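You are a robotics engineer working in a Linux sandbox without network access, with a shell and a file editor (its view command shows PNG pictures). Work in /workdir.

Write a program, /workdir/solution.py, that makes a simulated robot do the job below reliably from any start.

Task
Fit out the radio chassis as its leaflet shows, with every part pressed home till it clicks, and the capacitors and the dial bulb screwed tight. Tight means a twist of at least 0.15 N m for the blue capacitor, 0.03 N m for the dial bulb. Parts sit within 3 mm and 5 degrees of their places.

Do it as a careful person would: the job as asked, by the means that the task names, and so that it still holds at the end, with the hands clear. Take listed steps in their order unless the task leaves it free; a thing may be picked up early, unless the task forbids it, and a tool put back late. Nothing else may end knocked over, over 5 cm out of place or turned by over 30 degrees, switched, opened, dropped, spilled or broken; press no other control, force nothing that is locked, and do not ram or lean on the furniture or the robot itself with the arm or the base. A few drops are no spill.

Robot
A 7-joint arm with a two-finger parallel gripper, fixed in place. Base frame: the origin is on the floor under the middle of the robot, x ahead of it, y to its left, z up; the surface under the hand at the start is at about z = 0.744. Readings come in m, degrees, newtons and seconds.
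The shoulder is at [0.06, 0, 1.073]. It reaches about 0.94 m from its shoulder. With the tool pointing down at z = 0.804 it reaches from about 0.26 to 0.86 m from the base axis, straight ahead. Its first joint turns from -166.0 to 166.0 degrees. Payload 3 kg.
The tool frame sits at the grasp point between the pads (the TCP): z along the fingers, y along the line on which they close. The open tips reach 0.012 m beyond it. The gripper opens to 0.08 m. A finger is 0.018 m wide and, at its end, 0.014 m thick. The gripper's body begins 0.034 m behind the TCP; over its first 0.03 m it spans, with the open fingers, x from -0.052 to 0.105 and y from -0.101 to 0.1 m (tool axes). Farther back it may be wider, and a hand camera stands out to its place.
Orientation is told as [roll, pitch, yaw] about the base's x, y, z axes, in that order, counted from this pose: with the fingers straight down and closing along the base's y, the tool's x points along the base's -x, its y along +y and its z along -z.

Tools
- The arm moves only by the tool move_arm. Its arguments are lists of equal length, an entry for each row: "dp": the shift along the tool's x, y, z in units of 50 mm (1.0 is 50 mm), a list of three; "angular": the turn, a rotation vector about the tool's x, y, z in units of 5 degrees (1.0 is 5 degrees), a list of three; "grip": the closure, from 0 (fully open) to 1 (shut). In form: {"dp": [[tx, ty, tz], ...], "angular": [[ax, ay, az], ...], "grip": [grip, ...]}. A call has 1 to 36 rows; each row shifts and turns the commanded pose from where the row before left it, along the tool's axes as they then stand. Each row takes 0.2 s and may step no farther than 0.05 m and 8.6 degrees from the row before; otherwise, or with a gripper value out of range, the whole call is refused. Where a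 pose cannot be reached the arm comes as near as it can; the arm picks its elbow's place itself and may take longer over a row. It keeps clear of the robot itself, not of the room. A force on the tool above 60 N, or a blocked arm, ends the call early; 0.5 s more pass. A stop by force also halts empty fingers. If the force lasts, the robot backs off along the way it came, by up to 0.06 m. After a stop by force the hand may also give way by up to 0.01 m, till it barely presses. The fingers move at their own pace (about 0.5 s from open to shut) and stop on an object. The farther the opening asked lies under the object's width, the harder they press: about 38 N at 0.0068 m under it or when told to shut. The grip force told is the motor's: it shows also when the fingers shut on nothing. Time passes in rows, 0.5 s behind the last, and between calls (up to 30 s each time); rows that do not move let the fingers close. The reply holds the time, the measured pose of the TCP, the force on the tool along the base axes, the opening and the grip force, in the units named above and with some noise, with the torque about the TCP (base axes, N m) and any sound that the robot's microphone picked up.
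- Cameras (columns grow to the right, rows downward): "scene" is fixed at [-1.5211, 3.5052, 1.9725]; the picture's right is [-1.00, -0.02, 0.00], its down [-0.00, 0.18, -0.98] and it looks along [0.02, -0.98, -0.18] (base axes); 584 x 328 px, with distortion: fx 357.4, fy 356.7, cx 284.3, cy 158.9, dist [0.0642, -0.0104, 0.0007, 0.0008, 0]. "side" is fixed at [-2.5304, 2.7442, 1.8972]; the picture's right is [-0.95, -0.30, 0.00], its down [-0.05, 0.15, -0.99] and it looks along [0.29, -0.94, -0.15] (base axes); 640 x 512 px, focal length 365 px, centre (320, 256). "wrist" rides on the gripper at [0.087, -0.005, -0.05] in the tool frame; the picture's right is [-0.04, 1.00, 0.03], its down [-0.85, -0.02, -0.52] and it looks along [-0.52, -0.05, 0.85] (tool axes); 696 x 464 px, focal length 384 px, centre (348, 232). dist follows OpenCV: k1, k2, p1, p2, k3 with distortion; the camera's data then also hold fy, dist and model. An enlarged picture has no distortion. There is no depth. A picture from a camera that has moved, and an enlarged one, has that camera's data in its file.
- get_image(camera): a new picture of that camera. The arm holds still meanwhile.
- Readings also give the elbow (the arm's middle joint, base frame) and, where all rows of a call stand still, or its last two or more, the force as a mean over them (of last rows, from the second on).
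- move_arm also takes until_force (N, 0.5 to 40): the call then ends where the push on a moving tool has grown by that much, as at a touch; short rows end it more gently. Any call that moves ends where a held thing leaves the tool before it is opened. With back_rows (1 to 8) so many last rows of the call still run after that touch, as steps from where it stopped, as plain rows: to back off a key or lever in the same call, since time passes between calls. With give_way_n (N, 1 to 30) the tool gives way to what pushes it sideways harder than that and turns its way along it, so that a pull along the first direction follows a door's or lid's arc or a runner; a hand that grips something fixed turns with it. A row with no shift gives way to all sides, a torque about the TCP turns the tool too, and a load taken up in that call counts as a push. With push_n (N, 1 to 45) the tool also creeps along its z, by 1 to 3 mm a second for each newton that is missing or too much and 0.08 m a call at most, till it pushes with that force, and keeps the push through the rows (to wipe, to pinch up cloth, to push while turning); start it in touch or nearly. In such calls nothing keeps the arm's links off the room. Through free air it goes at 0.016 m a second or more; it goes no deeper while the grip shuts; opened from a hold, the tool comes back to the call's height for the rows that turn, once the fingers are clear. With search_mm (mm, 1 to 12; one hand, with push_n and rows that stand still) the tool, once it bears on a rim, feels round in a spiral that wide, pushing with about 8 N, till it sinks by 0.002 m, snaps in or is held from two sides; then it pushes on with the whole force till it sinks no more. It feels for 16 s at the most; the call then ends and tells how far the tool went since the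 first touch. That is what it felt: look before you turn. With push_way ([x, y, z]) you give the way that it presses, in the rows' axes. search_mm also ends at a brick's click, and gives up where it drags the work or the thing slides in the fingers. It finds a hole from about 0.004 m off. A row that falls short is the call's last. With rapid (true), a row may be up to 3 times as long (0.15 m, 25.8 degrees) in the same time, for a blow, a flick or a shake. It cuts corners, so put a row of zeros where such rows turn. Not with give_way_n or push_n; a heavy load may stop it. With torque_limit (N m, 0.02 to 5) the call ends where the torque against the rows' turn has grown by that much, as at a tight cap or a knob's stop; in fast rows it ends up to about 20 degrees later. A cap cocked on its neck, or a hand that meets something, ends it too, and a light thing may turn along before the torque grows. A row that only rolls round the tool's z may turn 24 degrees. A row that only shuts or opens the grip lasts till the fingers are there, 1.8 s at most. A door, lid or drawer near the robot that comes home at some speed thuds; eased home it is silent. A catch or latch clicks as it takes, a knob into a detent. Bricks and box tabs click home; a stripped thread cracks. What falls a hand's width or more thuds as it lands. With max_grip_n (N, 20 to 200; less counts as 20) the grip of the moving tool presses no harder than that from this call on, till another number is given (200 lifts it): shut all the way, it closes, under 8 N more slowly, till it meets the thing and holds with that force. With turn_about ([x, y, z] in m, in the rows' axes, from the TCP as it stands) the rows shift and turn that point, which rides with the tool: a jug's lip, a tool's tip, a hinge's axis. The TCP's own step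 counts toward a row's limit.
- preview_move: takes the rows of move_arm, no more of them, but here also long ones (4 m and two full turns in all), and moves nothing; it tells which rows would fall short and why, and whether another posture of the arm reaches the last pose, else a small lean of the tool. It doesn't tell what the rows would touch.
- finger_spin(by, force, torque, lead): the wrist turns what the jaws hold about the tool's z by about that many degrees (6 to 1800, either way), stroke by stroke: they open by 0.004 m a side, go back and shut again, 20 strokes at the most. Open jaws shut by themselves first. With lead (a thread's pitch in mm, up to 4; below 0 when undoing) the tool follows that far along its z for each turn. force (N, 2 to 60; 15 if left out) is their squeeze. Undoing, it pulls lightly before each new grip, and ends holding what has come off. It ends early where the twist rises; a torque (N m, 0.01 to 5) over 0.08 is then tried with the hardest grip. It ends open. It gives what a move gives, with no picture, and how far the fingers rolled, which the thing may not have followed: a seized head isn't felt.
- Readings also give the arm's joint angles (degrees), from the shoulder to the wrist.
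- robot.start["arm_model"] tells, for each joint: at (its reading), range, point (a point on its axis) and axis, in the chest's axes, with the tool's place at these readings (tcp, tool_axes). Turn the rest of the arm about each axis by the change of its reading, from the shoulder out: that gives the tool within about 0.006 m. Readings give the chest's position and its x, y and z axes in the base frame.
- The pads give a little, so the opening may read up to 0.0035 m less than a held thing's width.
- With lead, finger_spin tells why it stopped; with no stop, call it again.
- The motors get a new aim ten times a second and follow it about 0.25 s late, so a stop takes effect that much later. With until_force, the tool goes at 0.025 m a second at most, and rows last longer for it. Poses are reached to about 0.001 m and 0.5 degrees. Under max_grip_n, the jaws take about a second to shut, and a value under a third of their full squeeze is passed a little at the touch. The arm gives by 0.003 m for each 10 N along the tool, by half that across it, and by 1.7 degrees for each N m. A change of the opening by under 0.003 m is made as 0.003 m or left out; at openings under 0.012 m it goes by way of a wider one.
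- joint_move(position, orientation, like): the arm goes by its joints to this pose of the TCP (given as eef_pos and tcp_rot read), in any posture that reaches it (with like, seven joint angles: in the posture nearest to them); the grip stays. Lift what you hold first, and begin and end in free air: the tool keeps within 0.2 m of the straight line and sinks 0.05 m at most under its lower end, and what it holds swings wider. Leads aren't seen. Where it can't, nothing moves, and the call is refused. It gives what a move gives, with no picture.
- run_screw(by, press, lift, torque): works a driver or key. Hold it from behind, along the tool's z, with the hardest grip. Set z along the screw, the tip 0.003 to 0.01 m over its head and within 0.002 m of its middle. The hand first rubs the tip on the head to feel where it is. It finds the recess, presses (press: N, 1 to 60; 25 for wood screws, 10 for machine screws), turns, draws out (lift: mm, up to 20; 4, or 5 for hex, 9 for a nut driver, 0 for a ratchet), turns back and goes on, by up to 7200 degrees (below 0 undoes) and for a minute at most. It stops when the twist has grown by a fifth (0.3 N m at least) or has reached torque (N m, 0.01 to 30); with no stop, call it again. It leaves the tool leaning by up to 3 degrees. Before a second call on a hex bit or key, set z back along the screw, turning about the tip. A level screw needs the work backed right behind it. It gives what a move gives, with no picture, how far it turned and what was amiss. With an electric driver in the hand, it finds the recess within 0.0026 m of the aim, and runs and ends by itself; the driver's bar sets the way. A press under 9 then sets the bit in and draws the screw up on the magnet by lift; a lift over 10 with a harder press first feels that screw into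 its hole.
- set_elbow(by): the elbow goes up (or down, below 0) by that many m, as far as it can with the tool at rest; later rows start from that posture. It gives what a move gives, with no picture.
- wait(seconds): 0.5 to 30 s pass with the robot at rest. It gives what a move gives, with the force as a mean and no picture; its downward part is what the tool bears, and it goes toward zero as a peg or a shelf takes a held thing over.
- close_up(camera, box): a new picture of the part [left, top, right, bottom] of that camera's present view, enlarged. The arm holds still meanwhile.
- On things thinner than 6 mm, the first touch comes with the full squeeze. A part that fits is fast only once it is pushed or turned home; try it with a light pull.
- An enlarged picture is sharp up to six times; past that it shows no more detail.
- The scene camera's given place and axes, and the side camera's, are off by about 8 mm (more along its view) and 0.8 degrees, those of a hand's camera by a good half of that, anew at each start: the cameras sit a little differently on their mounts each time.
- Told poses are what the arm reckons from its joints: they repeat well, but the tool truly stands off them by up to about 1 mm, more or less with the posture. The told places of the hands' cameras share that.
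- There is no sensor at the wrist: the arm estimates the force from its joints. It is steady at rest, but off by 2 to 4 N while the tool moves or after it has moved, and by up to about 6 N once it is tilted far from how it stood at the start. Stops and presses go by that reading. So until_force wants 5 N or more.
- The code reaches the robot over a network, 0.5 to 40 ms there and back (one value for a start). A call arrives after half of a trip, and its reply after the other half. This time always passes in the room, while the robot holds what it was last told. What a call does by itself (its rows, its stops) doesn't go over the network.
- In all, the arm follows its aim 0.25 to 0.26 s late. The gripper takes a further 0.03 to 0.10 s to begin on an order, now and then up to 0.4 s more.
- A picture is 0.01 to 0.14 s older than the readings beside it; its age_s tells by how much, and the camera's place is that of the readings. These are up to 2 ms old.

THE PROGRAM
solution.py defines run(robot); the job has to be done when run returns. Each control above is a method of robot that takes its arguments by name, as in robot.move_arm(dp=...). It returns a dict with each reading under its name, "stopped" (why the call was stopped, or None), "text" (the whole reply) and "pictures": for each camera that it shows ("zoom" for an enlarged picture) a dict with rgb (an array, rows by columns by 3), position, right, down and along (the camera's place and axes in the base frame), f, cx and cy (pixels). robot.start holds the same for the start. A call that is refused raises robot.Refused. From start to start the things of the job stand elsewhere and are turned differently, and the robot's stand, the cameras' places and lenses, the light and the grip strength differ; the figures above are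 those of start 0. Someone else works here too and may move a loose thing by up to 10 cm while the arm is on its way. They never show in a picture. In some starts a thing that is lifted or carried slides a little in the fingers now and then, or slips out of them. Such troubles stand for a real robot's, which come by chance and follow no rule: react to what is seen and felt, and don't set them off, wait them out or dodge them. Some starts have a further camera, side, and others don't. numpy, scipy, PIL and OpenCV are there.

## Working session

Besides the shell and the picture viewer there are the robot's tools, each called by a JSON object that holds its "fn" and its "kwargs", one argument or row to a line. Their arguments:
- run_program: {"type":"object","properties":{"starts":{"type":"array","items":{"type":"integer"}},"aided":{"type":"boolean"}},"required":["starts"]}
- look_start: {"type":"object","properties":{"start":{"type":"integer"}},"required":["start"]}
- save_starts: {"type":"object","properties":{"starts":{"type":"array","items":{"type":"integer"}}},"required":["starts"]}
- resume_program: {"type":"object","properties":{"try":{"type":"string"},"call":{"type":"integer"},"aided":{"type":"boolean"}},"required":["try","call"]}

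Start 0 reads:
clock: 0.0
eef_pos: [0.3183, -0.3667, 1.0661]
tcp_rot: [0.0, 0.0, 0.0]
ft_force: [0.0, 0.0, 0.0]
wrist_torque: [0.0, 0.0, 0.0]
grip_width: 0.08
finger_force: 0.1
joint angles: [4.5, -29.6, -54.3, 136.3, -26.3, 64.5, -33.9]
elbow: [-0.0491, -0.0759, 1.3722]
chest position: [-0.0, -0.0, 1.073]
chest axes: [[1.0, 0.0, 0.0], [0.0, 1.0, 0.0], [0.0, 0.0, 1.0]]
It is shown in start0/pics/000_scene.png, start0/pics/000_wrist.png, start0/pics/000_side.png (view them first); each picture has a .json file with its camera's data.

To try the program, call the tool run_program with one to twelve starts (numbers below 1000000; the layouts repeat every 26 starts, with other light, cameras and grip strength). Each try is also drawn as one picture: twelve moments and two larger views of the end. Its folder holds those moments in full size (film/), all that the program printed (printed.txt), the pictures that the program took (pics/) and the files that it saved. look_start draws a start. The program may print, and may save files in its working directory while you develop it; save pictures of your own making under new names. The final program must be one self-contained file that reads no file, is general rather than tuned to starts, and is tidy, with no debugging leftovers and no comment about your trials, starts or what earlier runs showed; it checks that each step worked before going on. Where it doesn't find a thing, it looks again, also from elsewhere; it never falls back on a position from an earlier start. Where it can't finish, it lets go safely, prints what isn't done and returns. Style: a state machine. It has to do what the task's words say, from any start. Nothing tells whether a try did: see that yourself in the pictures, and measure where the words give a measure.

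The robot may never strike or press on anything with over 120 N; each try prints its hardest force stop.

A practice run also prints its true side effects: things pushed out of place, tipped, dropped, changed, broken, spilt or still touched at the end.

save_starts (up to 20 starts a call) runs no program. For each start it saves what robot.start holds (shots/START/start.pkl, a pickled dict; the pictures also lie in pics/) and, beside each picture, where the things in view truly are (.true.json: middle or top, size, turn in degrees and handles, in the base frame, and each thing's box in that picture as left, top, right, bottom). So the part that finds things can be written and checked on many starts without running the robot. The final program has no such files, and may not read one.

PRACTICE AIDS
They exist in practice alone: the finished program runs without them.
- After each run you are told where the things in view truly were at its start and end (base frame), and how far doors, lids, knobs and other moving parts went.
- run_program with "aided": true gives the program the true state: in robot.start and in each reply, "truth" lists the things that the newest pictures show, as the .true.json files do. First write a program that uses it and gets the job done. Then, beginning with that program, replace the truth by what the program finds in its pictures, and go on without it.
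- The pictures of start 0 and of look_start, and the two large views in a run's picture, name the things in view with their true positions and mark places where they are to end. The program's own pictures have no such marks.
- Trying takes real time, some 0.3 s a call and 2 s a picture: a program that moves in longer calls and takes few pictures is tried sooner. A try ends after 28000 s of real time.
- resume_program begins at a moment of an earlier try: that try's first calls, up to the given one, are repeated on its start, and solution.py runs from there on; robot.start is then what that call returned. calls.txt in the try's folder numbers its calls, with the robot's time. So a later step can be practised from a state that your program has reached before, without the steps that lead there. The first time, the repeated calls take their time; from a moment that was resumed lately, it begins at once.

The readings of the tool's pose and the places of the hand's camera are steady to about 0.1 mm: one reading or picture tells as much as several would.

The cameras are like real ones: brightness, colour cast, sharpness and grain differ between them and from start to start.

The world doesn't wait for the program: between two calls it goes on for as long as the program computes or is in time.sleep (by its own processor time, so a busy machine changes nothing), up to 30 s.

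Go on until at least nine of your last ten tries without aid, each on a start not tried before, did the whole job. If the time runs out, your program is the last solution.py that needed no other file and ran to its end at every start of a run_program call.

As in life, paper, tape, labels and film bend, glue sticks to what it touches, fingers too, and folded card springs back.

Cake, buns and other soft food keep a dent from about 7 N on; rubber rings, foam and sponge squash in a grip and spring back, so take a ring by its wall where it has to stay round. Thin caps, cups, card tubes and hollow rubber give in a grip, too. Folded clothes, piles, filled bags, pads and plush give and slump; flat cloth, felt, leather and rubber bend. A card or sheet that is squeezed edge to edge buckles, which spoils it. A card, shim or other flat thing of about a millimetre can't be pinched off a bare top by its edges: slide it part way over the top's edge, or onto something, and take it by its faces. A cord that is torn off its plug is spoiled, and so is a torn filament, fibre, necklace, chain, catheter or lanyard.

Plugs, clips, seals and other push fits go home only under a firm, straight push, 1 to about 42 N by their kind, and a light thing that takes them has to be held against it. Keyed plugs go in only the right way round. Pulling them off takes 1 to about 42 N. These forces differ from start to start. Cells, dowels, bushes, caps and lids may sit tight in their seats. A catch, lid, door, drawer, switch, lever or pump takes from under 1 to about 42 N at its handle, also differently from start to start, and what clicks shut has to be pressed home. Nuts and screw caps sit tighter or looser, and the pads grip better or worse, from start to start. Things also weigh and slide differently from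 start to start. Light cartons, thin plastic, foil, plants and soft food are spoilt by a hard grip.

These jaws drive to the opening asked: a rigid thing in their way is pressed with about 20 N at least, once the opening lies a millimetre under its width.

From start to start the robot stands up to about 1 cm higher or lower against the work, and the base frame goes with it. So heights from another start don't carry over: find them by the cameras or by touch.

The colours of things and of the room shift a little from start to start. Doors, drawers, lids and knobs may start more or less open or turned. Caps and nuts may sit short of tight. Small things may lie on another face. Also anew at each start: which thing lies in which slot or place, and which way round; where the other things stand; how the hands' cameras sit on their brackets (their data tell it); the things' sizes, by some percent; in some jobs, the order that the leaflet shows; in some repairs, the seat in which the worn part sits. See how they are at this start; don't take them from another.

```bash
cd /workdir; ls -laR . | head -50; cat start0/pics/*.json; nproc; free -g; python3 -c "import cv2, scipy, numpy; print(cv2.__version__, scipy.__version__, numpy.__version__)"
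```

```text
.:
total 16
drwxr-xr-x  4 agent agent 4096 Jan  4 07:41 .
drwxr-xr-x 22 root  root  4096 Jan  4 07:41 ..
drwxr-xr-x  2 agent agent 4096 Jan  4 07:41 pics
drwxr-xr-x  3 agent agent 4096 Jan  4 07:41 start0

./pics:
total 8
drwxr-xr-x 2 agent agent 4096 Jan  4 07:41 .
drwxr-xr-x 4 agent agent 4096 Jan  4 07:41 ..

./start0:
total 12
drwxr-xr-x 3 agent agent 4096 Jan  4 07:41 .
drwxr-xr-x 4 agent agent 4096 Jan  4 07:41 ..
drwxr-xr-x 2 agent agent 4096 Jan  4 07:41 pics

./start0/pics:
total 1348
drwxr-xr-x 2 agent agent   4096 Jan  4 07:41 .
drwxr-xr-x 3 agent agent   4096 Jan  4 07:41 ..
-rw-r--r-- 1 agent agent    278 Jan  1  1970 000_scene.json
-rw-r--r-- 1 agent agent 340188 Jan  1  1970 000_scene.png
-rw-r--r-- 1 agent agent    198 Jan  1  1970 000_side.json
-rw-r--r-- 1 agent agent 554152 Jan  1  1970 000_side.png
-rw-r--r-- 1 agent agent    199 Jan  1  1970 000_wrist.json
-rw-r--r-- 1 agent agent 455264 Jan  1  1970 000_wrist.png
{"position": [-1.5211, 3.5052, 1.9725], "right": [-0.9997, -0.0245, 0.0], "down": [-0.0045, 0.1842, -0.9829], "along": [0.0241, -0.9826, -0.1842], "f": 357.4, "cx": 284.3, "cy": 158.9, "fy": 356.7, "dist": [0.0642, -0.0104, 0.0007, 0.0008, 0], "model": "radial", "age_s": 0.093}{"position": [-2.5304, 2.7442, 1.8972], "right": [-0.955, -0.2966, 0.0], "down": [-0.0455, 0.1466, -0.9882], "along": [0.2931, -0.9437, -0.1535], "f": 365.1, "cx": 320.0, "cy": 256.0, "age_s": 0.09}{"position": [0.2312, -0.3721, 1.1158], "right": [0.0368, 0.9988, -0.0312], "down": [0.8509, -0.0149, 0.525], "along": [0.524, -0.0459, -0.8505], "f": 384.3, "cx": 348.0, "cy": 232.0, "age_s": 0.017}2
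               total        used        free      shared  buff/cache   available
Mem:               3           0           3           0           0           3
Swap:              0           0           0
4.12.0 1.16.1 2.3.5
```

View /workdir/start0/pics/000_scene.png

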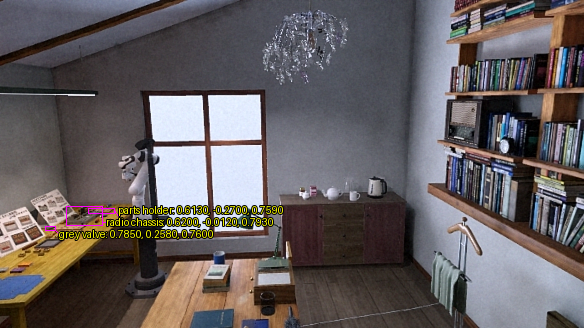

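View /workdir/start0/pics/000_wrist.png

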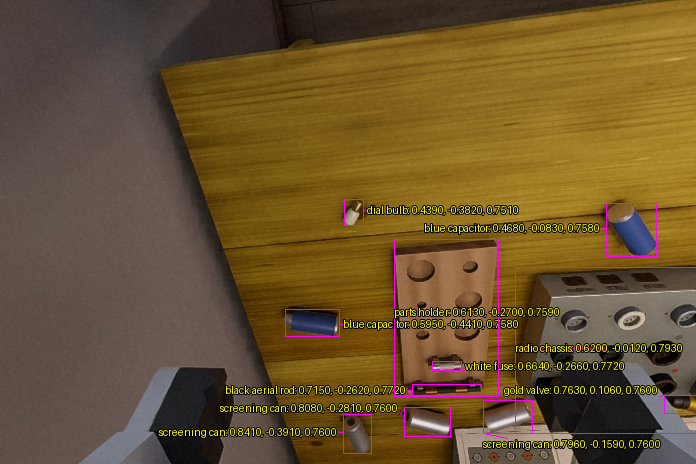

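View /workdir/start0/pics/000_side.png

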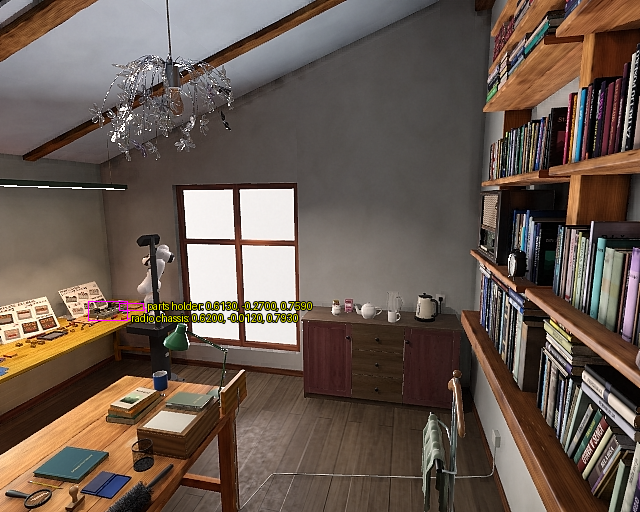

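{"fn": "save_starts", "kwargs": {
  "starts": [0,1,2,3,4,5,6,7,8,9,10,11,12,13,14,15,16,17,18,19]
}}

```text
shots/0: start.pkl, pics/000_scene.true.json, pics/000_wrist.true.json, pics/000_side.true.json
shots/1: start.pkl, pics/000_scene.true.json, pics/000_wrist.true.json, pics/000_side.true.json
shots/2: start.pkl, pics/000_scene.true.json, pics/000_wrist.true.json, pics/000_side.true.json
shots/3: start.pkl, pics/000_scene.true.json, pics/000_wrist.true.json, pics/000_side.true.json
shots/4: start.pkl, pics/000_scene.true.json, pics/000_wrist.true.json, pics/000_side.true.json
shots/5: start.pkl, pics/000_scene.true.json, pics/000_wrist.true.json, pics/000_side.true.json
shots/6: start.pkl, pics/000_scene.true.json, pics/000_wrist.true.json, pics/000_side.true.json
shots/7: start.pkl, pics/000_scene.true.json, pics/000_wrist.true.json, pics/000_side.true.json
shots/8: start.pkl, pics/000_scene.true.json, pics/000_wrist.true.json, pics/000_side.true.json
shots/9: start.pkl, pics/000_scene.true.json, pics/000_wrist.true.json, pics/000_side.true.json
shots/10: start.pkl, pics/000_scene.true.json, pics/000_wrist.true.json, pics/000_side.true.json
shots/11: start.pkl, pics/000_scene.true.json, pics/000_wrist.true.json, pics/000_side.true.json
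shots/12: start.pkl, pics/000_scene.true.json, pics/000_wrist.true.json, pics/000_side.true.json
shots/13: start.pkl, pics/000_scene.true.json, pics/000_wrist.true.json, pics/000_side.true.json
shots/14: start.pkl, pics/000_scene.true.json, pics/000_wrist.true.json, pics/000_side.true.json
shots/15: start.pkl, pics/000_scene.true.json, pics/000_wrist.true.json, pics/000_side.true.json
shots/16: start.pkl, pics/000_scene.true.json, pics/000_wrist.true.json, pics/000_side.true.json
shots/17: start.pkl, pics/000_scene.true.json, pics/000_wrist.true.json, pics/000_side.true.json
shots/18: start.pkl, pics/000_scene.true.json, pics/000_wrist.true.json, pics/000_side.true.json
shots/19: start.pkl, pics/000_scene.true.json, pics/000_wrist.true.json, pics/000_side.true.json
```

{"fn": "look_start", "kwargs": {
  "start": 1
}}

```text
clock: 0.0
eef_pos: [0.4603, -0.1537, 1.0353]
tcp_rot: [0.0, -0.1, -0.1]
ft_force: [0.0, 0.0, 0.0]
wrist_torque: [0.0, 0.0, 0.0]
grip_width: 0.08
finger_force: 0.1
joint angles: [0.0, -19.3, -20.4, 143.6, -8.1, 54.7, -14.6]
elbow: [0.029, -0.029, 1.3969]
chest position: [-0.0001, 0.0, 1.073]
chest axes: [[1.0, 0.0, 0.0], [0.0, 1.0, 0.0], [0.0, 0.0, 1.0]]
pictures: runs/002_start1/pics/000_scene.png, runs/002_start1/pics/000_wrist.png, runs/002_start1/pics/000_side.png
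```

```bash
cd /workdir; cat shots/0/pics/000_wrist.true.json; echo; cat shots/0/pics/000_scene.true.json; echo; cat shots/1/pics/000_wrist.true.json; python3 -c "
import pickle
d=pickle.load(open('shots/0/start.pkl','rb'))
for k,v in d.items():
    if k!='pictures': print(k, v)
    else:
        for c,p in v.items(): print(c, {a:(b if a!='rgb' else b.shape) for a,b in p.items()})
"; ls -R runs shots/0
```

```text
{"time_s": 0.0, "things": [{"name": "radio chassis", "centre": [0.62, -0.012, 0.793], "size": [0.301, 0.188, 0.097], "yaw": -87.0, "tilt": 0, "foot_top_z": [0.744, 0.841], "box": [515, 267, 696, 433]}, {"name": "gold valve", "centre": [0.763, 0.106, 0.76], "size": [0.031, 0.031, 0.082], "yaw": -32.0, "tilt": 86, "foot_top_z": [0.739, 0.78], "box": [664, 395, 696, 413]}, {"name": "grey valve", "centre": [0.785, 0.258, 0.76], "size": [0.031, 0.031, 0.082], "yaw": -124.0, "tilt": 86, "foot_top_z": [0.742, 0.778]}, {"name": "screening can", "centre": [0.841, -0.391, 0.76], "size": [0.031, 0.031, 0.064], "yaw": -166.0, "tilt": 90, "foot_top_z": [0.744, 0.775], "box": [343, 414, 371, 453]}, {"name": "screening can", "centre": [0.796, -0.159, 0.76], "size": [0.031, 0.031, 0.064], "yaw": 119.0, "tilt": 90, "foot_top_z": [0.744, 0.775], "box": [483, 400, 532, 433]}, {"name": "screening can", "centre": [0.808, -0.281, 0.76], "size": [0.031, 0.031, 0.064], "yaw": -112.0, "tilt": 90, "foot_top_z": [0.744, 0.775], "box": [404, 407, 450, 436]}, {"name": "blue capacitor", "centre": [0.595, -0.441, 0.758], "size": [0.026, 0.026, 0.068], "yaw": 78.0, "tilt": 90, "foot_top_z": [0.744, 0.771], "box": [285, 309, 339, 336]}, {"name": "blue capacitor", "centre": [0.468, -0.083, 0.758], "size": [0.026, 0.026, 0.068], "yaw": -139.0, "tilt": 90, "foot_top_z": [0.744, 0.771], "box": [606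, 203, 656, 256]}, {"name": "dial bulb", "centre": [0.439, -0.382, 0.751], "size": [0.013, 0.013, 0.032], "yaw": 152.0, "tilt": 90, "foot_top_z": [0.744, 0.757], "box": [344, 199, 363, 225]}, {"name": "white fuse", "centre": [0.664, -0.266, 0.772], "size": [0.036, 0.009, 0.009], "yaw": 95.0, "tilt": 27, "foot_top_z": [0.765, 0.778], "box": [432, 361, 461, 370]}, {"name": "black aerial rod", "centre": [0.715, -0.262, 0.772], "size": [0.094, 0.009, 0.009], "yaw": 95.0, "tilt": 9, "foot_top_z": [0.766, 0.777], "box": [412, 384, 481, 395]}, {"name": "parts holder", "centre": [0.613, -0.27, 0.759], "size": [0.113, 0.254, 0.029], "yaw": -85.0, "tilt": 0, "foot_top_z": [0.744, 0.774], "box": [394, 239, 498, 396]}]}
{"time_s": 0.0, "things": [{"name": "radio chassis", "centre": [0.62, -0.012, 0.793], "size": [0.301, 0.188, 0.097], "yaw": -87.0, "tilt": 0, "foot_top_z": [0.744, 0.841], "box": [66, 206, 102, 225]}, {"name": "gold valve", "centre": [0.763, 0.106, 0.76], "size": [0.031, 0.031, 0.082], "yaw": -32.0, "tilt": 86, "foot_top_z": [0.739, 0.78]}, {"name": "grey valve", "centre": [0.785, 0.258, 0.76], "size": [0.031, 0.031, 0.082], "yaw": -124.0, "tilt": 86, "foot_top_z": [0.742, 0.778], "box": [45, 226, 55, 230]}, {"name": "screening can", "centre": [0.841, -0.391, 0.76], "size": [0.031, 0.031, 0.064], "yaw": -166.0, "tilt": 90, "foot_top_z": [0.744, 0.775]}, {"name": "screening can", "centre": [0.796, -0.159, 0.76], "size": [0.031, 0.031, 0.064], "yaw": 119.0, "tilt": 90, "foot_top_z": [0.744, 0.775]}, {"name": "screening can", "centre": [0.808, -0.281, 0.76], "size": [0.031, 0.031, 0.064], "yaw": -112.0, "tilt": 90, "foot_top_z": [0.744, 0.775]}, {"name": "blue capacitor", "centre": [0.595, -0.441, 0.758], "size": [0.026, 0.026, 0.068], "yaw": 78.0, "tilt": 90, "foot_top_z":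 [0.744, 0.771]}, {"name": "blue capacitor", "centre": [0.468, -0.083, 0.758], "size": [0.026, 0.026, 0.068], "yaw": -139.0, "tilt": 90, "foot_top_z": [0.744, 0.771]}, {"name": "dial bulb", "centre": [0.439, -0.382, 0.751], "size": [0.013, 0.013, 0.032], "yaw": 152.0, "tilt": 90, "foot_top_z": [0.744, 0.757]}, {"name": "white fuse", "centre": [0.664, -0.266, 0.772], "size": [0.036, 0.009, 0.009], "yaw": 95.0, "tilt": 27, "foot_top_z": [0.765, 0.778]}, {"name": "black aerial rod", "centre": [0.715, -0.262, 0.772], "size": [0.094, 0.009, 0.009], "yaw": 95.0, "tilt": 9, "foot_top_z": [0.766, 0.777]}, {"name": "parts holder", "centre": [0.613, -0.27, 0.759], "size": [0.113, 0.254, 0.029], "yaw": -85.0, "tilt": 0, "foot_top_z": [0.744, 0.774], "box": [88, 208, 114, 213]}]}
{"time_s": 0.0, "things": [{"name": "radio chassis", "centre": [0.648, 0.054, 0.794], "size": [0.299, 0.187, 0.096], "yaw": -73.0, "tilt": 0, "foot_top_z": [0.745, 0.842], "box": [392, 151, 696, 381]}, {"name": "gold valve", "centre": [0.779, 0.137, 0.761], "size": [0.031, 0.031, 0.081], "yaw": -118.0, "tilt": 86, "foot_top_z": [0.741, 0.781], "box": [536, 323, 604, 354]}, {"name": "small glass valve", "centre": [0.476, 0.129, 0.755], "size": [0.019, 0.019, 0.056], "yaw": -20.0, "tilt": 90, "foot_top_z": [0.745, 0.765], "box": [655, 79, 696, 140]}, {"name": "screening can", "centre": [0.614, -0.304, 0.761], "size": [0.031, 0.031, 0.064], "yaw": -6.0, "tilt": 90, "foot_top_z": [0.745, 0.776], "box": [205, 204, 239, 264]}, {"name": "screening can", "centre": [0.412, -0.221, 0.761], "size": [0.031, 0.031, 0.064], "yaw": -68.0, "tilt": 90, "foot_top_z": [0.745, 0.776], "box": [230, 0, 320, 64]}, {"name": "screening can", "centre": [0.81, -0.292, 0.761], "size": [0.031, 0.031, 0.064], "yaw": -158.0, "tilt": 90,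 "foot_top_z": [0.745, 0.776], "box": [240, 324, 280, 366]}, {"name": "blue capacitor", "centre": [0.481, -0.071, 0.759], "size": [0.026, 0.026, 0.067], "yaw": 140.0, "tilt": 90, "foot_top_z": [0.745, 0.772], "box": [419, 78, 493, 150]}, {"name": "blue capacitor", "centre": [0.721, -0.336, 0.759], "size": [0.026, 0.026, 0.067], "yaw": 153.0, "tilt": 90, "foot_top_z": [0.745, 0.772], "box": [202, 277, 234, 320]}, {"name": "dial bulb", "centre": [0.42, -0.141, 0.752], "size": [0.013, 0.013, 0.032], "yaw": 154.0, "tilt": 90, "foot_top_z": [0.745, 0.758], "box": [363, 15, 390, 59]}, {"name": "white fuse", "centre": [0.714, -0.183, 0.772], "size": [0.036, 0.009, 0.009], "yaw": 96.0, "tilt": 9, "foot_top_z": [0.767, 0.778], "box": [319, 302, 348, 311]}, {"name": "black aerial rod", "centre": [0.764, -0.178, 0.773], "size": [0.094, 0.009, 0.009], "yaw": 96.0, "tilt": 9, "foot_top_z": [0.767, 0.778], "box": [303, 327, 374, 337]}, {"name": "parts holder", "centre": [0.662, -0.188, 0.76], "size": [0.112, 0.253, 0.029], "yaw": -84.0, "tilt": 0, "foot_top_z": [0.745, 0.775], "box": [255, 162, 381, 338]}]}stopped None
text clock: 0.0
eef_pos: [0.3183, -0.3667, 1.0661]
tcp_rot: [0.0, 0.0, 0.0]
ft_force: [0.0, 0.0, 0.0]
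wrist_torque: [0.0, 0.0, 0.0]
grip_width: 0.08
finger_force: 0.1
joint angles: [4.5, -29.6, -54.3, 136.3, -26.3, 64.5, -33.9]
elbow: [-0.0491, -0.0759, 1.3722]
chest position: [-0.0, -0.0, 1.073]
chest axes: [[1.0, 0.0, 0.0], [0.0, 1.0, 0.0], [0.0, 0.0, 1.0]]
clock 0.0
eef_pos [0.3183, -0.3667, 1.0661]
tcp_rot [0.0, 0.0, 0.0]
ft_force [0.0, 0.0, 0.0]
wrist_torque [0.0, 0.0, 0.0]
grip_width 0.08
finger_force 0.1
joint angles [4.5, -29.6, -54.3, 136.3, -26.3, 64.5, -33.9]
elbow [-0.0491, -0.0759, 1.3722]
chest position [-0.0, -0.0, 1.073]
chest axes [[1.0, 0.0, 0.0], [0.0, 1.0, 0.0], [0.0, 0.0, 1.0]]
scene {'position': array([-1.5211,  3.5052,  1.9725]), 'right': array([-0.9997, -0.0245,  0.    ]), 'down': array([-0.0045,  0.1842, -0.9829]), 'along': array([ 0.0241, -0.9826, -0.1842]), 'f': 357.4, 'cx': 284.3, 'cy': 158.9, 'fy': 356.7, 'dist': array([ 0.0642, -0.0104,  0.0007,  0.0008,  0.    ]), 'model': 'radial', 'age_s': 0.093, 'rgb': (328, 584, 3)}
wrist {'position': array([ 0.2312, -0.3721,  1.1158]), 'right': array([ 0.0368,  0.9988, -0.0312]), 'down': array([ 0.8509, -0.0149,  0.525 ]), 'along': array([ 0.524 , -0.0459, -0.8505]), 'f': 384.3, 'cx': 348.0, 'cy': 232.0, 'age_s': 0.017, 'rgb': (464, 696, 3)}
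side {'position': array([-2.5304,  2.7442,  1.8972]), 'right': array([-0.955 , -0.2966,  0.    ]), 'down': array([-0.0455,  0.1466, -0.9882]), 'along': array([ 0.2931, -0.9437, -0.1535]), 'f': 365.1, 'cx': 320.0, 'cy': 256.0, 'age_s': 0.09, 'rgb': (512, 640, 3)}
arm_model {'at': [4.49, -29.58, -54.3, 136.32, -26.34, 64.52, -33.93], 'range': [[-164.0, 164.0], [-99.0, 99.0], [-164.0, 164.0], [6.0, 174.0], [-164.0, 164.0], [-33.0, 179.0], [-209.0, 119.0]], 'point': [[0.06, 0.0, 0.0], [0.06, 0.0, 0.0], [-0.0955, -0.0122, 0.2748], [-0.0485, -0.0757, 0.2986], [0.2451, -0.3173, 0.2002], [0.2451, -0.3173, 0.2002], [0.3182, -0.3664, 0.0932]], 'axis': [[0.0, 0.0, 1.0], [-0.0782, 0.9969, 0.0], [-0.4921, -0.0386, 0.8697], [0.6584, 0.6371, 0.4008], [0.7492, -0.5037, -0.43], [0.5581, 0.8298, 0.0003], [0.0003, 0.0001, -1.0]], 'slides': [False, False, False, False, False, False, False], 'tcp': [0.3182, -0.3664, -0.0068], 'tool_axes': [[-1.0, -0.0001, -0.0003], [-0.0001, 1.0, 0.0001], [0.0003, 0.0001, -1.0]]}
runs:
002_start1

runs/002_start1:
pics

runs/002_start1/pics:
000_scene.json
000_scene.png
000_side.json
000_side.png
000_wrist.json
000_wrist.png

shots/0:
pics
start.pkl

shots/0/pics:
000_scene.json
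000_scene.png
000_scene.true.json
000_side.json
000_side.png
000_side.true.json
000_wrist.json
000_wrist.png
000_wrist.true.json
```

View /workdir/runs/002_start1/pics/000_wrist.png

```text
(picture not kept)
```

```bash
cd /workdir; python3 - <<'E'
import json,glob,pickle
for s in range(20):
    d=pickle.load(open(f'shots/{s}/start.pkl','rb'))
    th={}
    for f in glob.glob(f'shots/{s}/pics/*.true.json'):
        for t in json.load(open(f))['things']:
            th[(t['name'],tuple(t['centre']))]=t
    w=d['pictures']['wrist']
    print('==',s,d['eef_pos'],d['tcp_rot'],d['joint angles'],w['f'],w['rgb'].shape,w.get('dist'), (w['position']-d['eef_pos']).round(4), w['along'], d['pictures']['scene']['position'], d['pictures'].get('side',{}).get('position'))
    if s<8:
      for k in sorted(th): t=th[k]; print('   ',t['name'],t['centre'],t['size'],t['yaw'],t['tilt'],t['foot_top_z'], [ (a,t[a]) for a in t if a not in('name','centre','size','yaw','tilt','foot_top_z','box')])
E
```

```text
== 0 [0.3183, -0.3667, 1.0661] [0.0, 0.0, 0.0] [4.5, -29.6, -54.3, 136.3, -26.3, 64.5, -33.9] 384.3 (464, 696, 3) None [-0.0871 -0.0054  0.0497] [ 0.524  -0.0459 -0.8505] [-1.5211  3.5052  1.9725] [-2.5304  2.7442  1.8972]
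    black aerial rod [0.715, -0.262, 0.772] [0.094, 0.009, 0.009] 95.0 9 [0.766, 0.777] []
    blue capacitor [0.468, -0.083, 0.758] [0.026, 0.026, 0.068] -139.0 90 [0.744, 0.771] []
    blue capacitor [0.595, -0.441, 0.758] [0.026, 0.026, 0.068] 78.0 90 [0.744, 0.771] []
    dial bulb [0.439, -0.382, 0.751] [0.013, 0.013, 0.032] 152.0 90 [0.744, 0.757] []
    gold valve [0.763, 0.106, 0.76] [0.031, 0.031, 0.082] -32.0 86 [0.739, 0.78] []
    grey valve [0.785, 0.258, 0.76] [0.031, 0.031, 0.082] -124.0 86 [0.742, 0.778] []
    parts holder [0.613, -0.27, 0.759] [0.113, 0.254, 0.029] -85.0 0 [0.744, 0.774] []
    radio chassis [0.62, -0.012, 0.793] [0.301, 0.188, 0.097] -87.0 0 [0.744, 0.841] []
    screening can [0.796, -0.159, 0.76] [0.031, 0.031, 0.064] 119.0 90 [0.744, 0.775] []
    screening can [0.808, -0.281, 0.76] [0.031, 0.031, 0.064] -112.0 90 [0.744, 0.775] []
    screening can [0.841, -0.391, 0.76] [0.031, 0.031, 0.064] -166.0 90 [0.744, 0.775] []
    white fuse [0.664, -0.266, 0.772] [0.036, 0.009, 0.009] 95.0 27 [0.765, 0.778] []
== 1 [0.4603, -0.1537, 1.0353] [0.0, -0.1, -0.1] [0.0, -19.3, -20.4, 143.6, -8.1, 54.7, -14.6] 357.8 (464, 696, 3) None [-0.0896 -0.004   0.0488] [ 0.5976 -0.021  -0.8015] [-1.7855  2.5807  2.2242] [-2.0033  3.3025  2.3334]
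    black aerial rod [0.764, -0.178, 0.773] [0.094, 0.009, 0.009] 96.0 9 [0.767, 0.778] []
    blue capacitor [0.481, -0.071, 0.759] [0.026, 0.026, 0.067] 140.0 90 [0.745, 0.772] []
    blue capacitor [0.721, -0.336, 0.759] [0.026, 0.026, 0.067] 153.0 90 [0.745, 0.772] []
    dial bulb [0.42, -0.141, 0.752] [0.013, 0.013, 0.032] 154.0 90 [0.745, 0.758] []
    gold valve [0.779, 0.137, 0.761] [0.031, 0.031, 0.081] -118.0 86 [0.741, 0.781] []
    parts holder [0.662, -0.188, 0.76] [0.112, 0.253, 0.029] -84.0 0 [0.745, 0.775] []
    radio chassis [0.648, 0.054, 0.794] [0.299, 0.187, 0.096] -73.0 0 [0.745, 0.842] []
    screening can [0.412, -0.221, 0.761] [0.031, 0.031, 0.064] -68.0 90 [0.745, 0.776] []
    screening can [0.614, -0.304, 0.761] [0.031, 0.031, 0.064] -6.0 90 [0.745, 0.776] []
    screening can [0.81, -0.292, 0.761] [0.031, 0.031, 0.064] -158.0 90 [0.745, 0.776] []
    small glass valve [0.476, 0.129, 0.755] [0.019, 0.019, 0.056] -20.0 90 [0.745, 0.765] []
    white fuse [0.714, -0.183, 0.772] [0.036, 0.009, 0.009] 96.0 9 [0.767, 0.778] []
== 2 [0.0669, 0.3752, 1.0861] [-0.2, 0.0, 0.1] [71.4, -32.6, 15.9, 146.9, 9.3, 65.2, 80.8] 355.3 (464, 696, 3) None [-0.0847 -0.0018  0.0448] [ 0.5613  0.0185 -0.8274] [-3.4701  1.3171  1.966 ] [-3.5735  0.2221  1.8276]
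    blue capacitor [0.518, 0.386, 0.745] [0.027, 0.027, 0.07] 52.0 90 [0.732, 0.759] []
    blue capacitor [0.656, 0.23, 0.745] [0.027, 0.027, 0.07] -19.0 90 [0.732, 0.759] []
    copper coil [0.14, 0.507, 0.747] [0.031, 0.031, 0.062] 161.0 90 [0.732, 0.763] []
    copper coil [0.154, 0.787, 0.747] [0.031, 0.031, 0.062] -75.0 90 [0.732, 0.763] []
    dial bulb [0.367, 0.38, 0.738] [0.013, 0.013, 0.033] -2.0 90 [0.732, 0.745] []
    gold valve [0.084, 0.72, 0.748] [0.032, 0.032, 0.085] -59.0 86 [0.727, 0.769] []
    grey valve [0.201, 0.717, 0.782] [0.032, 0.032, 0.085] -166.0 0 [0.74, 0.824] []
    radio chassis [0.42, 0.546, 0.782] [0.312, 0.195, 0.1] -48.0 0 [0.732, 0.832] []
    red valve [0.26, 0.486, 0.748] [0.032, 0.032, 0.085] -114.0 86 [0.729, 0.767] []
    screening can [0.402, 0.257, 0.748] [0.032, 0.032, 0.066] 83.0 90 [0.732, 0.764] []
    screening can [0.618, 0.573, 0.748] [0.032, 0.032, 0.066] 141.0 90 [0.732, 0.764] []
    screening can [0.777, 0.309, 0.748] [0.032, 0.032, 0.066] -117.0 90 [0.732, 0.764] []
    small glass valve [0.123, 0.656, 0.742] [0.02, 0.02, 0.058] 176.0 90 [0.732, 0.752] []
    small glass valve [0.126, 0.749, 0.742] [0.02, 0.02, 0.058] -30.0 90 [0.732, 0.752] []
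    small glass valve [0.441, 0.748, 0.742] [0.02, 0.02, 0.058] 46.0 90 [0.732, 0.752] []
    white fuse [0.672, 0.413, 0.76] [0.037, 0.01, 0.01] 136.0 9 [0.754, 0.765] []
== 3 [0.5483, 0.0229, 1.0933] [0.0, 0.0, 0.0] [2.0, -11.0, 0.7, 127.7, 0.1, 63.3, 2.6] 328.8 (464, 696, 3) None [-0.0907 -0.0048  0.0483] [ 0.5658  0.0548 -0.8227] [-3.7097  1.157   2.3058] [-3.0933  0.7919  2.0852]
    black aerial rod [0.761, 0.384, 0.759] [0.097, 0.01, 0.01] 139.0 9 [0.753, 0.764] []
    blue capacitor [0.493, 0.211, 0.744] [0.027, 0.027, 0.07] 130.0 90 [0.731, 0.758] []
    blue capacitor [0.747, 0.192, 0.744] [0.027, 0.027, 0.07] 146.0 90 [0.731, 0.758] []
    copper coil [0.219, 0.718, 0.746] [0.031, 0.031, 0.062] 40.0 90 [0.731, 0.762] []
    copper coil [0.279, 0.654, 0.77] [0.031, 0.031, 0.062] -111.0 0 [0.739, 0.8] []
    dial bulb [0.849, 0.274, 0.737] [0.013, 0.013, 0.033] -87.0 90 [0.731, 0.744] []
    grey valve [0.198, 0.568, 0.747] [0.032, 0.032, 0.084] 131.0 86 [0.728, 0.766] []
    radio chassis [0.504, 0.47, 0.781] [0.309, 0.193, 0.1] -52.0 0 [0.731, 0.83] []
    screening can [0.542, 0.131, 0.747] [0.032, 0.032, 0.066] -74.0 90 [0.731, 0.763] []
    screening can [0.699, 0.137, 0.747] [0.032, 0.032, 0.066] -61.0 90 [0.731, 0.763] []
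    screening can [0.7, 0.452, 0.747] [0.032, 0.032, 0.066] -162.0 90 [0.731, 0.763] []
    white fuse [0.727, 0.344, 0.759] [0.037, 0.009, 0.009] 139.0 27 [0.752, 0.765] []
== 4 [0.3806, -0.3011, 1.0649] [0.0, 0.0, 0.0] [6.5, -26.5, -46.1, 138.3, -21.2, 62.5, -26.3] 375.2 (464, 696, 3) None [-0.0933 -0.0046  0.0456] [ 0.6308  0.0335 -0.7753] [0.1331 4.0133 2.2918] [0.8212 2.9047 2.074 ]
    black aerial rod [0.429, -0.662, 0.759] [0.098, 0.01, 0.01] 54.0 9 [0.753, 0.765] []
    copper coil [0.386, -0.109, 0.746] [0.031, 0.031, 0.063] 23.0 90 [0.73, 0.762] []
    copper coil [0.622, -0.241, 0.77] [0.031, 0.031, 0.063] 133.0 0 [0.738, 0.801] []
    gold valve [0.702, -0.231, 0.781] [0.032, 0.032, 0.085] 92.0 0 [0.738, 0.824] []
    grey valve [0.367, -0.279, 0.747] [0.032, 0.032, 0.085] 150.0 86 [0.725, 0.768] []
    parts holder [0.342, -0.6, 0.746] [0.118, 0.265, 0.031] -126.0 0 [0.73, 0.761] []
    radio chassis [0.499, -0.413, 0.781] [0.314, 0.196, 0.101] 51.0 0 [0.73, 0.832] []
    red valve [0.35, -0.17, 0.747] [0.032, 0.032, 0.085] 151.0 86 [0.725, 0.768] []
    screening can [0.321, -0.322, 0.747] [0.032, 0.032, 0.067] 108.0 90 [0.73, 0.763] []
    small glass valve [0.534, -0.041, 0.741] [0.02, 0.02, 0.059] 118.0 90 [0.727, 0.755] []
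    small glass valve [0.582, -0.025, 0.741] [0.02, 0.02, 0.059] 152.0 90 [0.726, 0.755] []
    valve holder [0.638, -0.216, 0.738] [0.118, 0.265, 0.016] -130.0 0 [0.73, 0.746] []
== 5 [0.3762, 0.3061, 1.0556] [-0.1, 0.0, 0.0] [44.1, -17.5, 0.0, 139.9, 0.0, 57.6, 44.1] 345.0 (464, 696, 3) None [-0.0899 -0.0028  0.0442] [ 0.568   0.048  -0.8216] [-3.2064  2.4571  1.7511] [-1.1462  3.0055  1.7517]
    blue capacitor [0.602, 0.065, 0.75] [0.028, 0.028, 0.071] -39.0 90 [0.736, 0.764] []
    blue capacitor [0.879, -0.059, 0.75] [0.028, 0.028, 0.071] -3.0 90 [0.736, 0.764] []
    copper coil [0.434, 0.365, 0.752] [0.031, 0.031, 0.063] -150.0 90 [0.733, 0.77] []
    copper coil [0.65, 0.18, 0.752] [0.031, 0.031, 0.063] 9.0 90 [0.736, 0.768] []
    dial bulb [0.659, -0.147, 0.743] [0.013, 0.013, 0.033] -41.0 90 [0.736, 0.75] []
    gold valve [0.541, 0.531, 0.753] [0.032, 0.032, 0.086] 4.0 86 [0.733, 0.772] []
    grey valve [0.366, 0.5, 0.752] [0.032, 0.032, 0.086] -129.0 86 [0.731, 0.774] []
    radio chassis [0.415, 0.207, 0.787] [0.315, 0.197, 0.101] 6.0 0 [0.736, 0.838] []
    red valve [0.533, 0.4, 0.787] [0.032, 0.032, 0.086] -73.0 0 [0.744, 0.83] []
    screening can [0.391, -0.011, 0.752] [0.032, 0.032, 0.067] 53.0 90 [0.736, 0.768] []
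    screening can [0.401, 0.069, 0.752] [0.032, 0.032, 0.067] -170.0 90 [0.736, 0.768] []
    screening can [0.68, 0.106, 0.752] [0.032, 0.032, 0.067] 95.0 90 [0.736, 0.768] []
    small glass valve [0.412, 0.527, 0.746] [0.02, 0.02, 0.059] -87.0 90 [0.736, 0.757] []
    small glass valve [0.65, 0.584, 0.746] [0.02, 0.02, 0.059] -27.0 90 [0.736, 0.757] []
    small glass valve [0.721, 0.34, 0.746] [0.02, 0.02, 0.059] -92.0 90 [0.736, 0.757] []
    white fuse [0.668, -0.052, 0.765] [0.037, 0.01, 0.01] 104.0 9 [0.759, 0.77] []
== 6 [0.3932, -0.285, 1.071] [0.0, 0.0, -0.2] [8.2, -26.9, -44.9, 138.0, -20.9, 63.3, -23.5] 385.0 (464, 696, 3) None [-0.0929  0.0051  0.0459] [ 0.5295  0.0067 -0.8483] [-1.9458  3.2949  2.2313] [-3.0626  2.7341  2.2315]
    black aerial rod [0.805, -0.152, 0.772] [0.096, 0.01, 0.01] 102.0 9 [0.767, 0.778] []
    blue capacitor [0.527, -0.248, 0.758] [0.027, 0.027, 0.069] -152.0 90 [0.745, 0.771] []
    blue capacitor [0.808, -0.247, 0.758] [0.027, 0.027, 0.069] -79.0 90 [0.745, 0.771] []
    dial bulb [0.507, -0.122, 0.751] [0.013, 0.013, 0.033] 65.0 90 [0.745, 0.758] []
    grey valve [0.757, 0.173, 0.76] [0.032, 0.032, 0.083] -143.0 86 [0.739, 0.781] []
    radio chassis [0.627, 0.053, 0.794] [0.306, 0.191, 0.099] -79.0 0 [0.745, 0.843] []
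    screening can [0.435, 0.075, 0.76] [0.031, 0.031, 0.065] -142.0 90 [0.745, 0.776] []
    screening can [0.44, -0.022, 0.76] [0.031, 0.031, 0.065] 24.0 90 [0.745, 0.776] []
    screening can [0.642, -0.325, 0.76] [0.031, 0.031, 0.065] 10.0 90 [0.745, 0.776] []
    white fuse [0.755, -0.162, 0.772] [0.036, 0.009, 0.009] 102.0 9 [0.767, 0.778] []
== 7 [0.3943, 0.114, 1.1034] [-0.1, -0.1, 0.2] [17.5, -36.6, 1.3, 148.4, 0.7, 68.2, 18.0] 354.3 (464, 696, 3) None [-0.0893 -0.0054  0.0468] [ 0.5956  0.0602 -0.801 ] [-1.3046  3.0865  1.844 ] [-0.3203  3.036   1.8436]
    black aerial rod [0.722, -0.377, 0.774] [0.094, 0.009, 0.009] 90.0 9 [0.768, 0.779] []
    blue capacitor [0.783, -0.274, 0.76] [0.026, 0.026, 0.068] -151.0 90 [0.746, 0.773] []
    copper coil [0.502, -0.101, 0.761] [0.03, 0.03, 0.06] 167.0 90 [0.746, 0.777] []
    copper coil [0.537, 0.269, 0.761] [0.03, 0.03, 0.06] 142.0 90 [0.746, 0.777] []
    dial bulb [0.463, -0.215, 0.753] [0.013, 0.013, 0.032] 122.0 90 [0.746, 0.759] []
    gold valve [0.826, 0.038, 0.762] [0.031, 0.031, 0.082] -128.0 86 [0.741, 0.782] []
    grey valve [0.566, 0.18, 0.762] [0.031, 0.031, 0.082] 98.0 86 [0.744, 0.78] []
    radio chassis [0.644, -0.126, 0.795] [0.301, 0.188, 0.097] 80.0 0 [0.746, 0.843] []
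    red valve [0.506, 0.17, 0.762] [0.031, 0.031, 0.082] 172.0 86 [0.744, 0.78] []
    small glass valve [0.518, 0.107, 0.756] [0.02, 0.02, 0.056] 129.0 90 [0.744, 0.768] []
    small glass valve [0.529, 0.039, 0.756] [0.02, 0.02, 0.056] 46.0 90 [0.744, 0.768] []
    small glass valve [0.585, 0.259, 0.756] [0.02, 0.02, 0.056] 82.0 90 [0.746, 0.766] []
== 8 [0.4523, 0.1864, 1.0317] [0.0, 0.0, 0.0] [25.0, -16.8, 0.4, 143.0, 0.1, 53.8, 25.3] 318.0 (464, 696, 3) None [-0.0919  0.0041  0.0436] [ 0.5117  0.0337 -0.8585] [-2.1508  2.7076  1.8808] [-1.2315  3.6767  2.0404]
== 9 [0.377, 0.3749, 1.0948] [0.0, 0.0, 0.0] [48.9, -10.7, 0.8, 127.2, 0.2, 63.6, 49.6] 332.1 (464, 696, 3) None [-0.0885 -0.0017  0.0476] [ 0.6093 -0.0599 -0.7907] [-2.9272  2.3688  2.0582] [-1.8548  2.5873  1.9727]
== 10 [0.4231, -0.0623, 1.0009] [0.0, 0.0, 0.0] [-8.7, -26.3, -1.1, 156.5, -0.6, 49.8, -9.3] 318.0 (464, 696, 3) None [-0.0954 -0.0063  0.0489] [ 0.527  -0.0521 -0.8483] [-1.4822  2.7299  2.337 ] [-2.5652  2.7501  2.2406]
== 11 [0.3909, 0.2854, 1.0888] [0.0, 0.0, 0.0] [40.6, -19.9, 0.2, 137.2, 0.1, 62.8, 40.7] 344.4 (464, 696, 3) None [-0.0841  0.      0.0444] [ 0.6049 -0.0598 -0.7941] [-3.0232  2.2613  2.2841] [-1.9932  2.5231  2.1703]
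== 12 [0.3863, -0.2935, 1.0751] [0.0, 0.0, 0.1] [7.3, -27.2, -45.1, 137.5, -21.2, 64.1, -24.9] 323.4 (464, 696, 3) None [-0.091  -0.0035  0.0451] [ 0.6299 -0.0489 -0.7751] [-0.5985  4.1329  2.1842] [-0.6207  3.4089  1.992 ]
== 13 [0.4794, 0.0734, 1.0616] [0.0, 0.0, 0.0] [9.2, -20.4, 0.7, 141.8, 0.3, 58.6, 9.8] 323.1 (464, 696, 3) None [-0.0872 -0.0038  0.0488] [ 0.5919 -0.0488 -0.8046] [-1.2099  2.6922  1.7165] [-2.1773  2.4325  1.7171]
== 14 [0.3697, -0.1399, 1.0269] [0.0, 0.0, 0.0] [-23.4, -34.9, -0.9, 158.8, -0.6, 56.1, -23.8] 335.5 (464, 696, 3) None [-0.0853 -0.0029  0.0469] [ 0.5265  0.0396 -0.8492] [-0.4424  3.3852  2.155 ] [-1.4677  2.9519  2.3177]
== 15 [0.4765, 0.1009, 1.0097] [0.0, 0.0, 0.0] [13.4, -15.8, 0.2, 145.7, 0.1, 50.2, 13.5] 362.7 (464, 696, 3) None [-0.0917 -0.0029  0.048 ] [ 0.4904  0.0514 -0.87  ] [-1.0466  2.7098  2.1076] [-1.9987  2.5358  2.108 ]
== 16 [0.4893, 0.1743, 0.9969] [0.0, 0.0, 0.0] [21.9, -8.7, 0.1, 140.4, 0.1, 48.3, 22.0] 403.5 (464, 696, 3) None [-0.0888 -0.0024  0.0484] [ 0.5052 -0.0024 -0.863 ] [-2.7428  1.9614  2.2779] [-1.0475  2.6993  2.2722]
== 17 [0.4164, 0.1592, 1.016] [0.0, 0.0, 0.1] [21.9, -23.6, 2.2, 151.8, 1.1, 51.8, 23.1] 333.0 (464, 696, 3) None [-0.0843 -0.0044  0.0451] [ 0.5451  0.0609 -0.8362] [-2.3643  3.6925  1.8631] [-1.0979  3.2366  1.6997]
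== 18 [0.426, 0.1663, 1.0165] [0.0, 0.0, 0.0] [24.6, -21.3, -0.1, 149.8, 0.0, 51.6, 24.5] 337.8 (464, 696, 3) None [-0.0848 -0.0056  0.0454] [ 0.5725  0.0318 -0.8193] [-0.8017  3.543   2.2775] [-0.8524  2.8059  2.1311]
== 19 [0.2812, 0.4815, 1.0169] [0.0, 0.0, 0.0] [64.9, 0.5, 0.4, 126.4, 0.0, 53.1, 65.3] 319.7 (464, 696, 3) None [-0.0942  0.0022  0.048 ] [ 0.5511  0.0538 -0.8327] [-3.0801  2.9727  1.9694] [0.5443 3.232  1.9685]
```

```bash
cd /workdir; python3 - <<'E'
import pickle, numpy as np, cv2
ims=[]
for s in range(20):
    d=pickle.load(open(f'shots/{s}/start.pkl','rb'))
    im=cv2.resize(d['pictures']['wrist']['rgb'][::-1,::-1,::-1],(464,309))
    im=np.ascontiguousarray(im);cv2.putText(im,str(s),(5,300),0,1,(0,255,0),2)
    ims.append(im)
cv2.imwrite('pics/m.png',np.vstack([np.hstack(ims[i*4:i*4+4]) for i in range(5)]))
E
```

```text
(no output)
```

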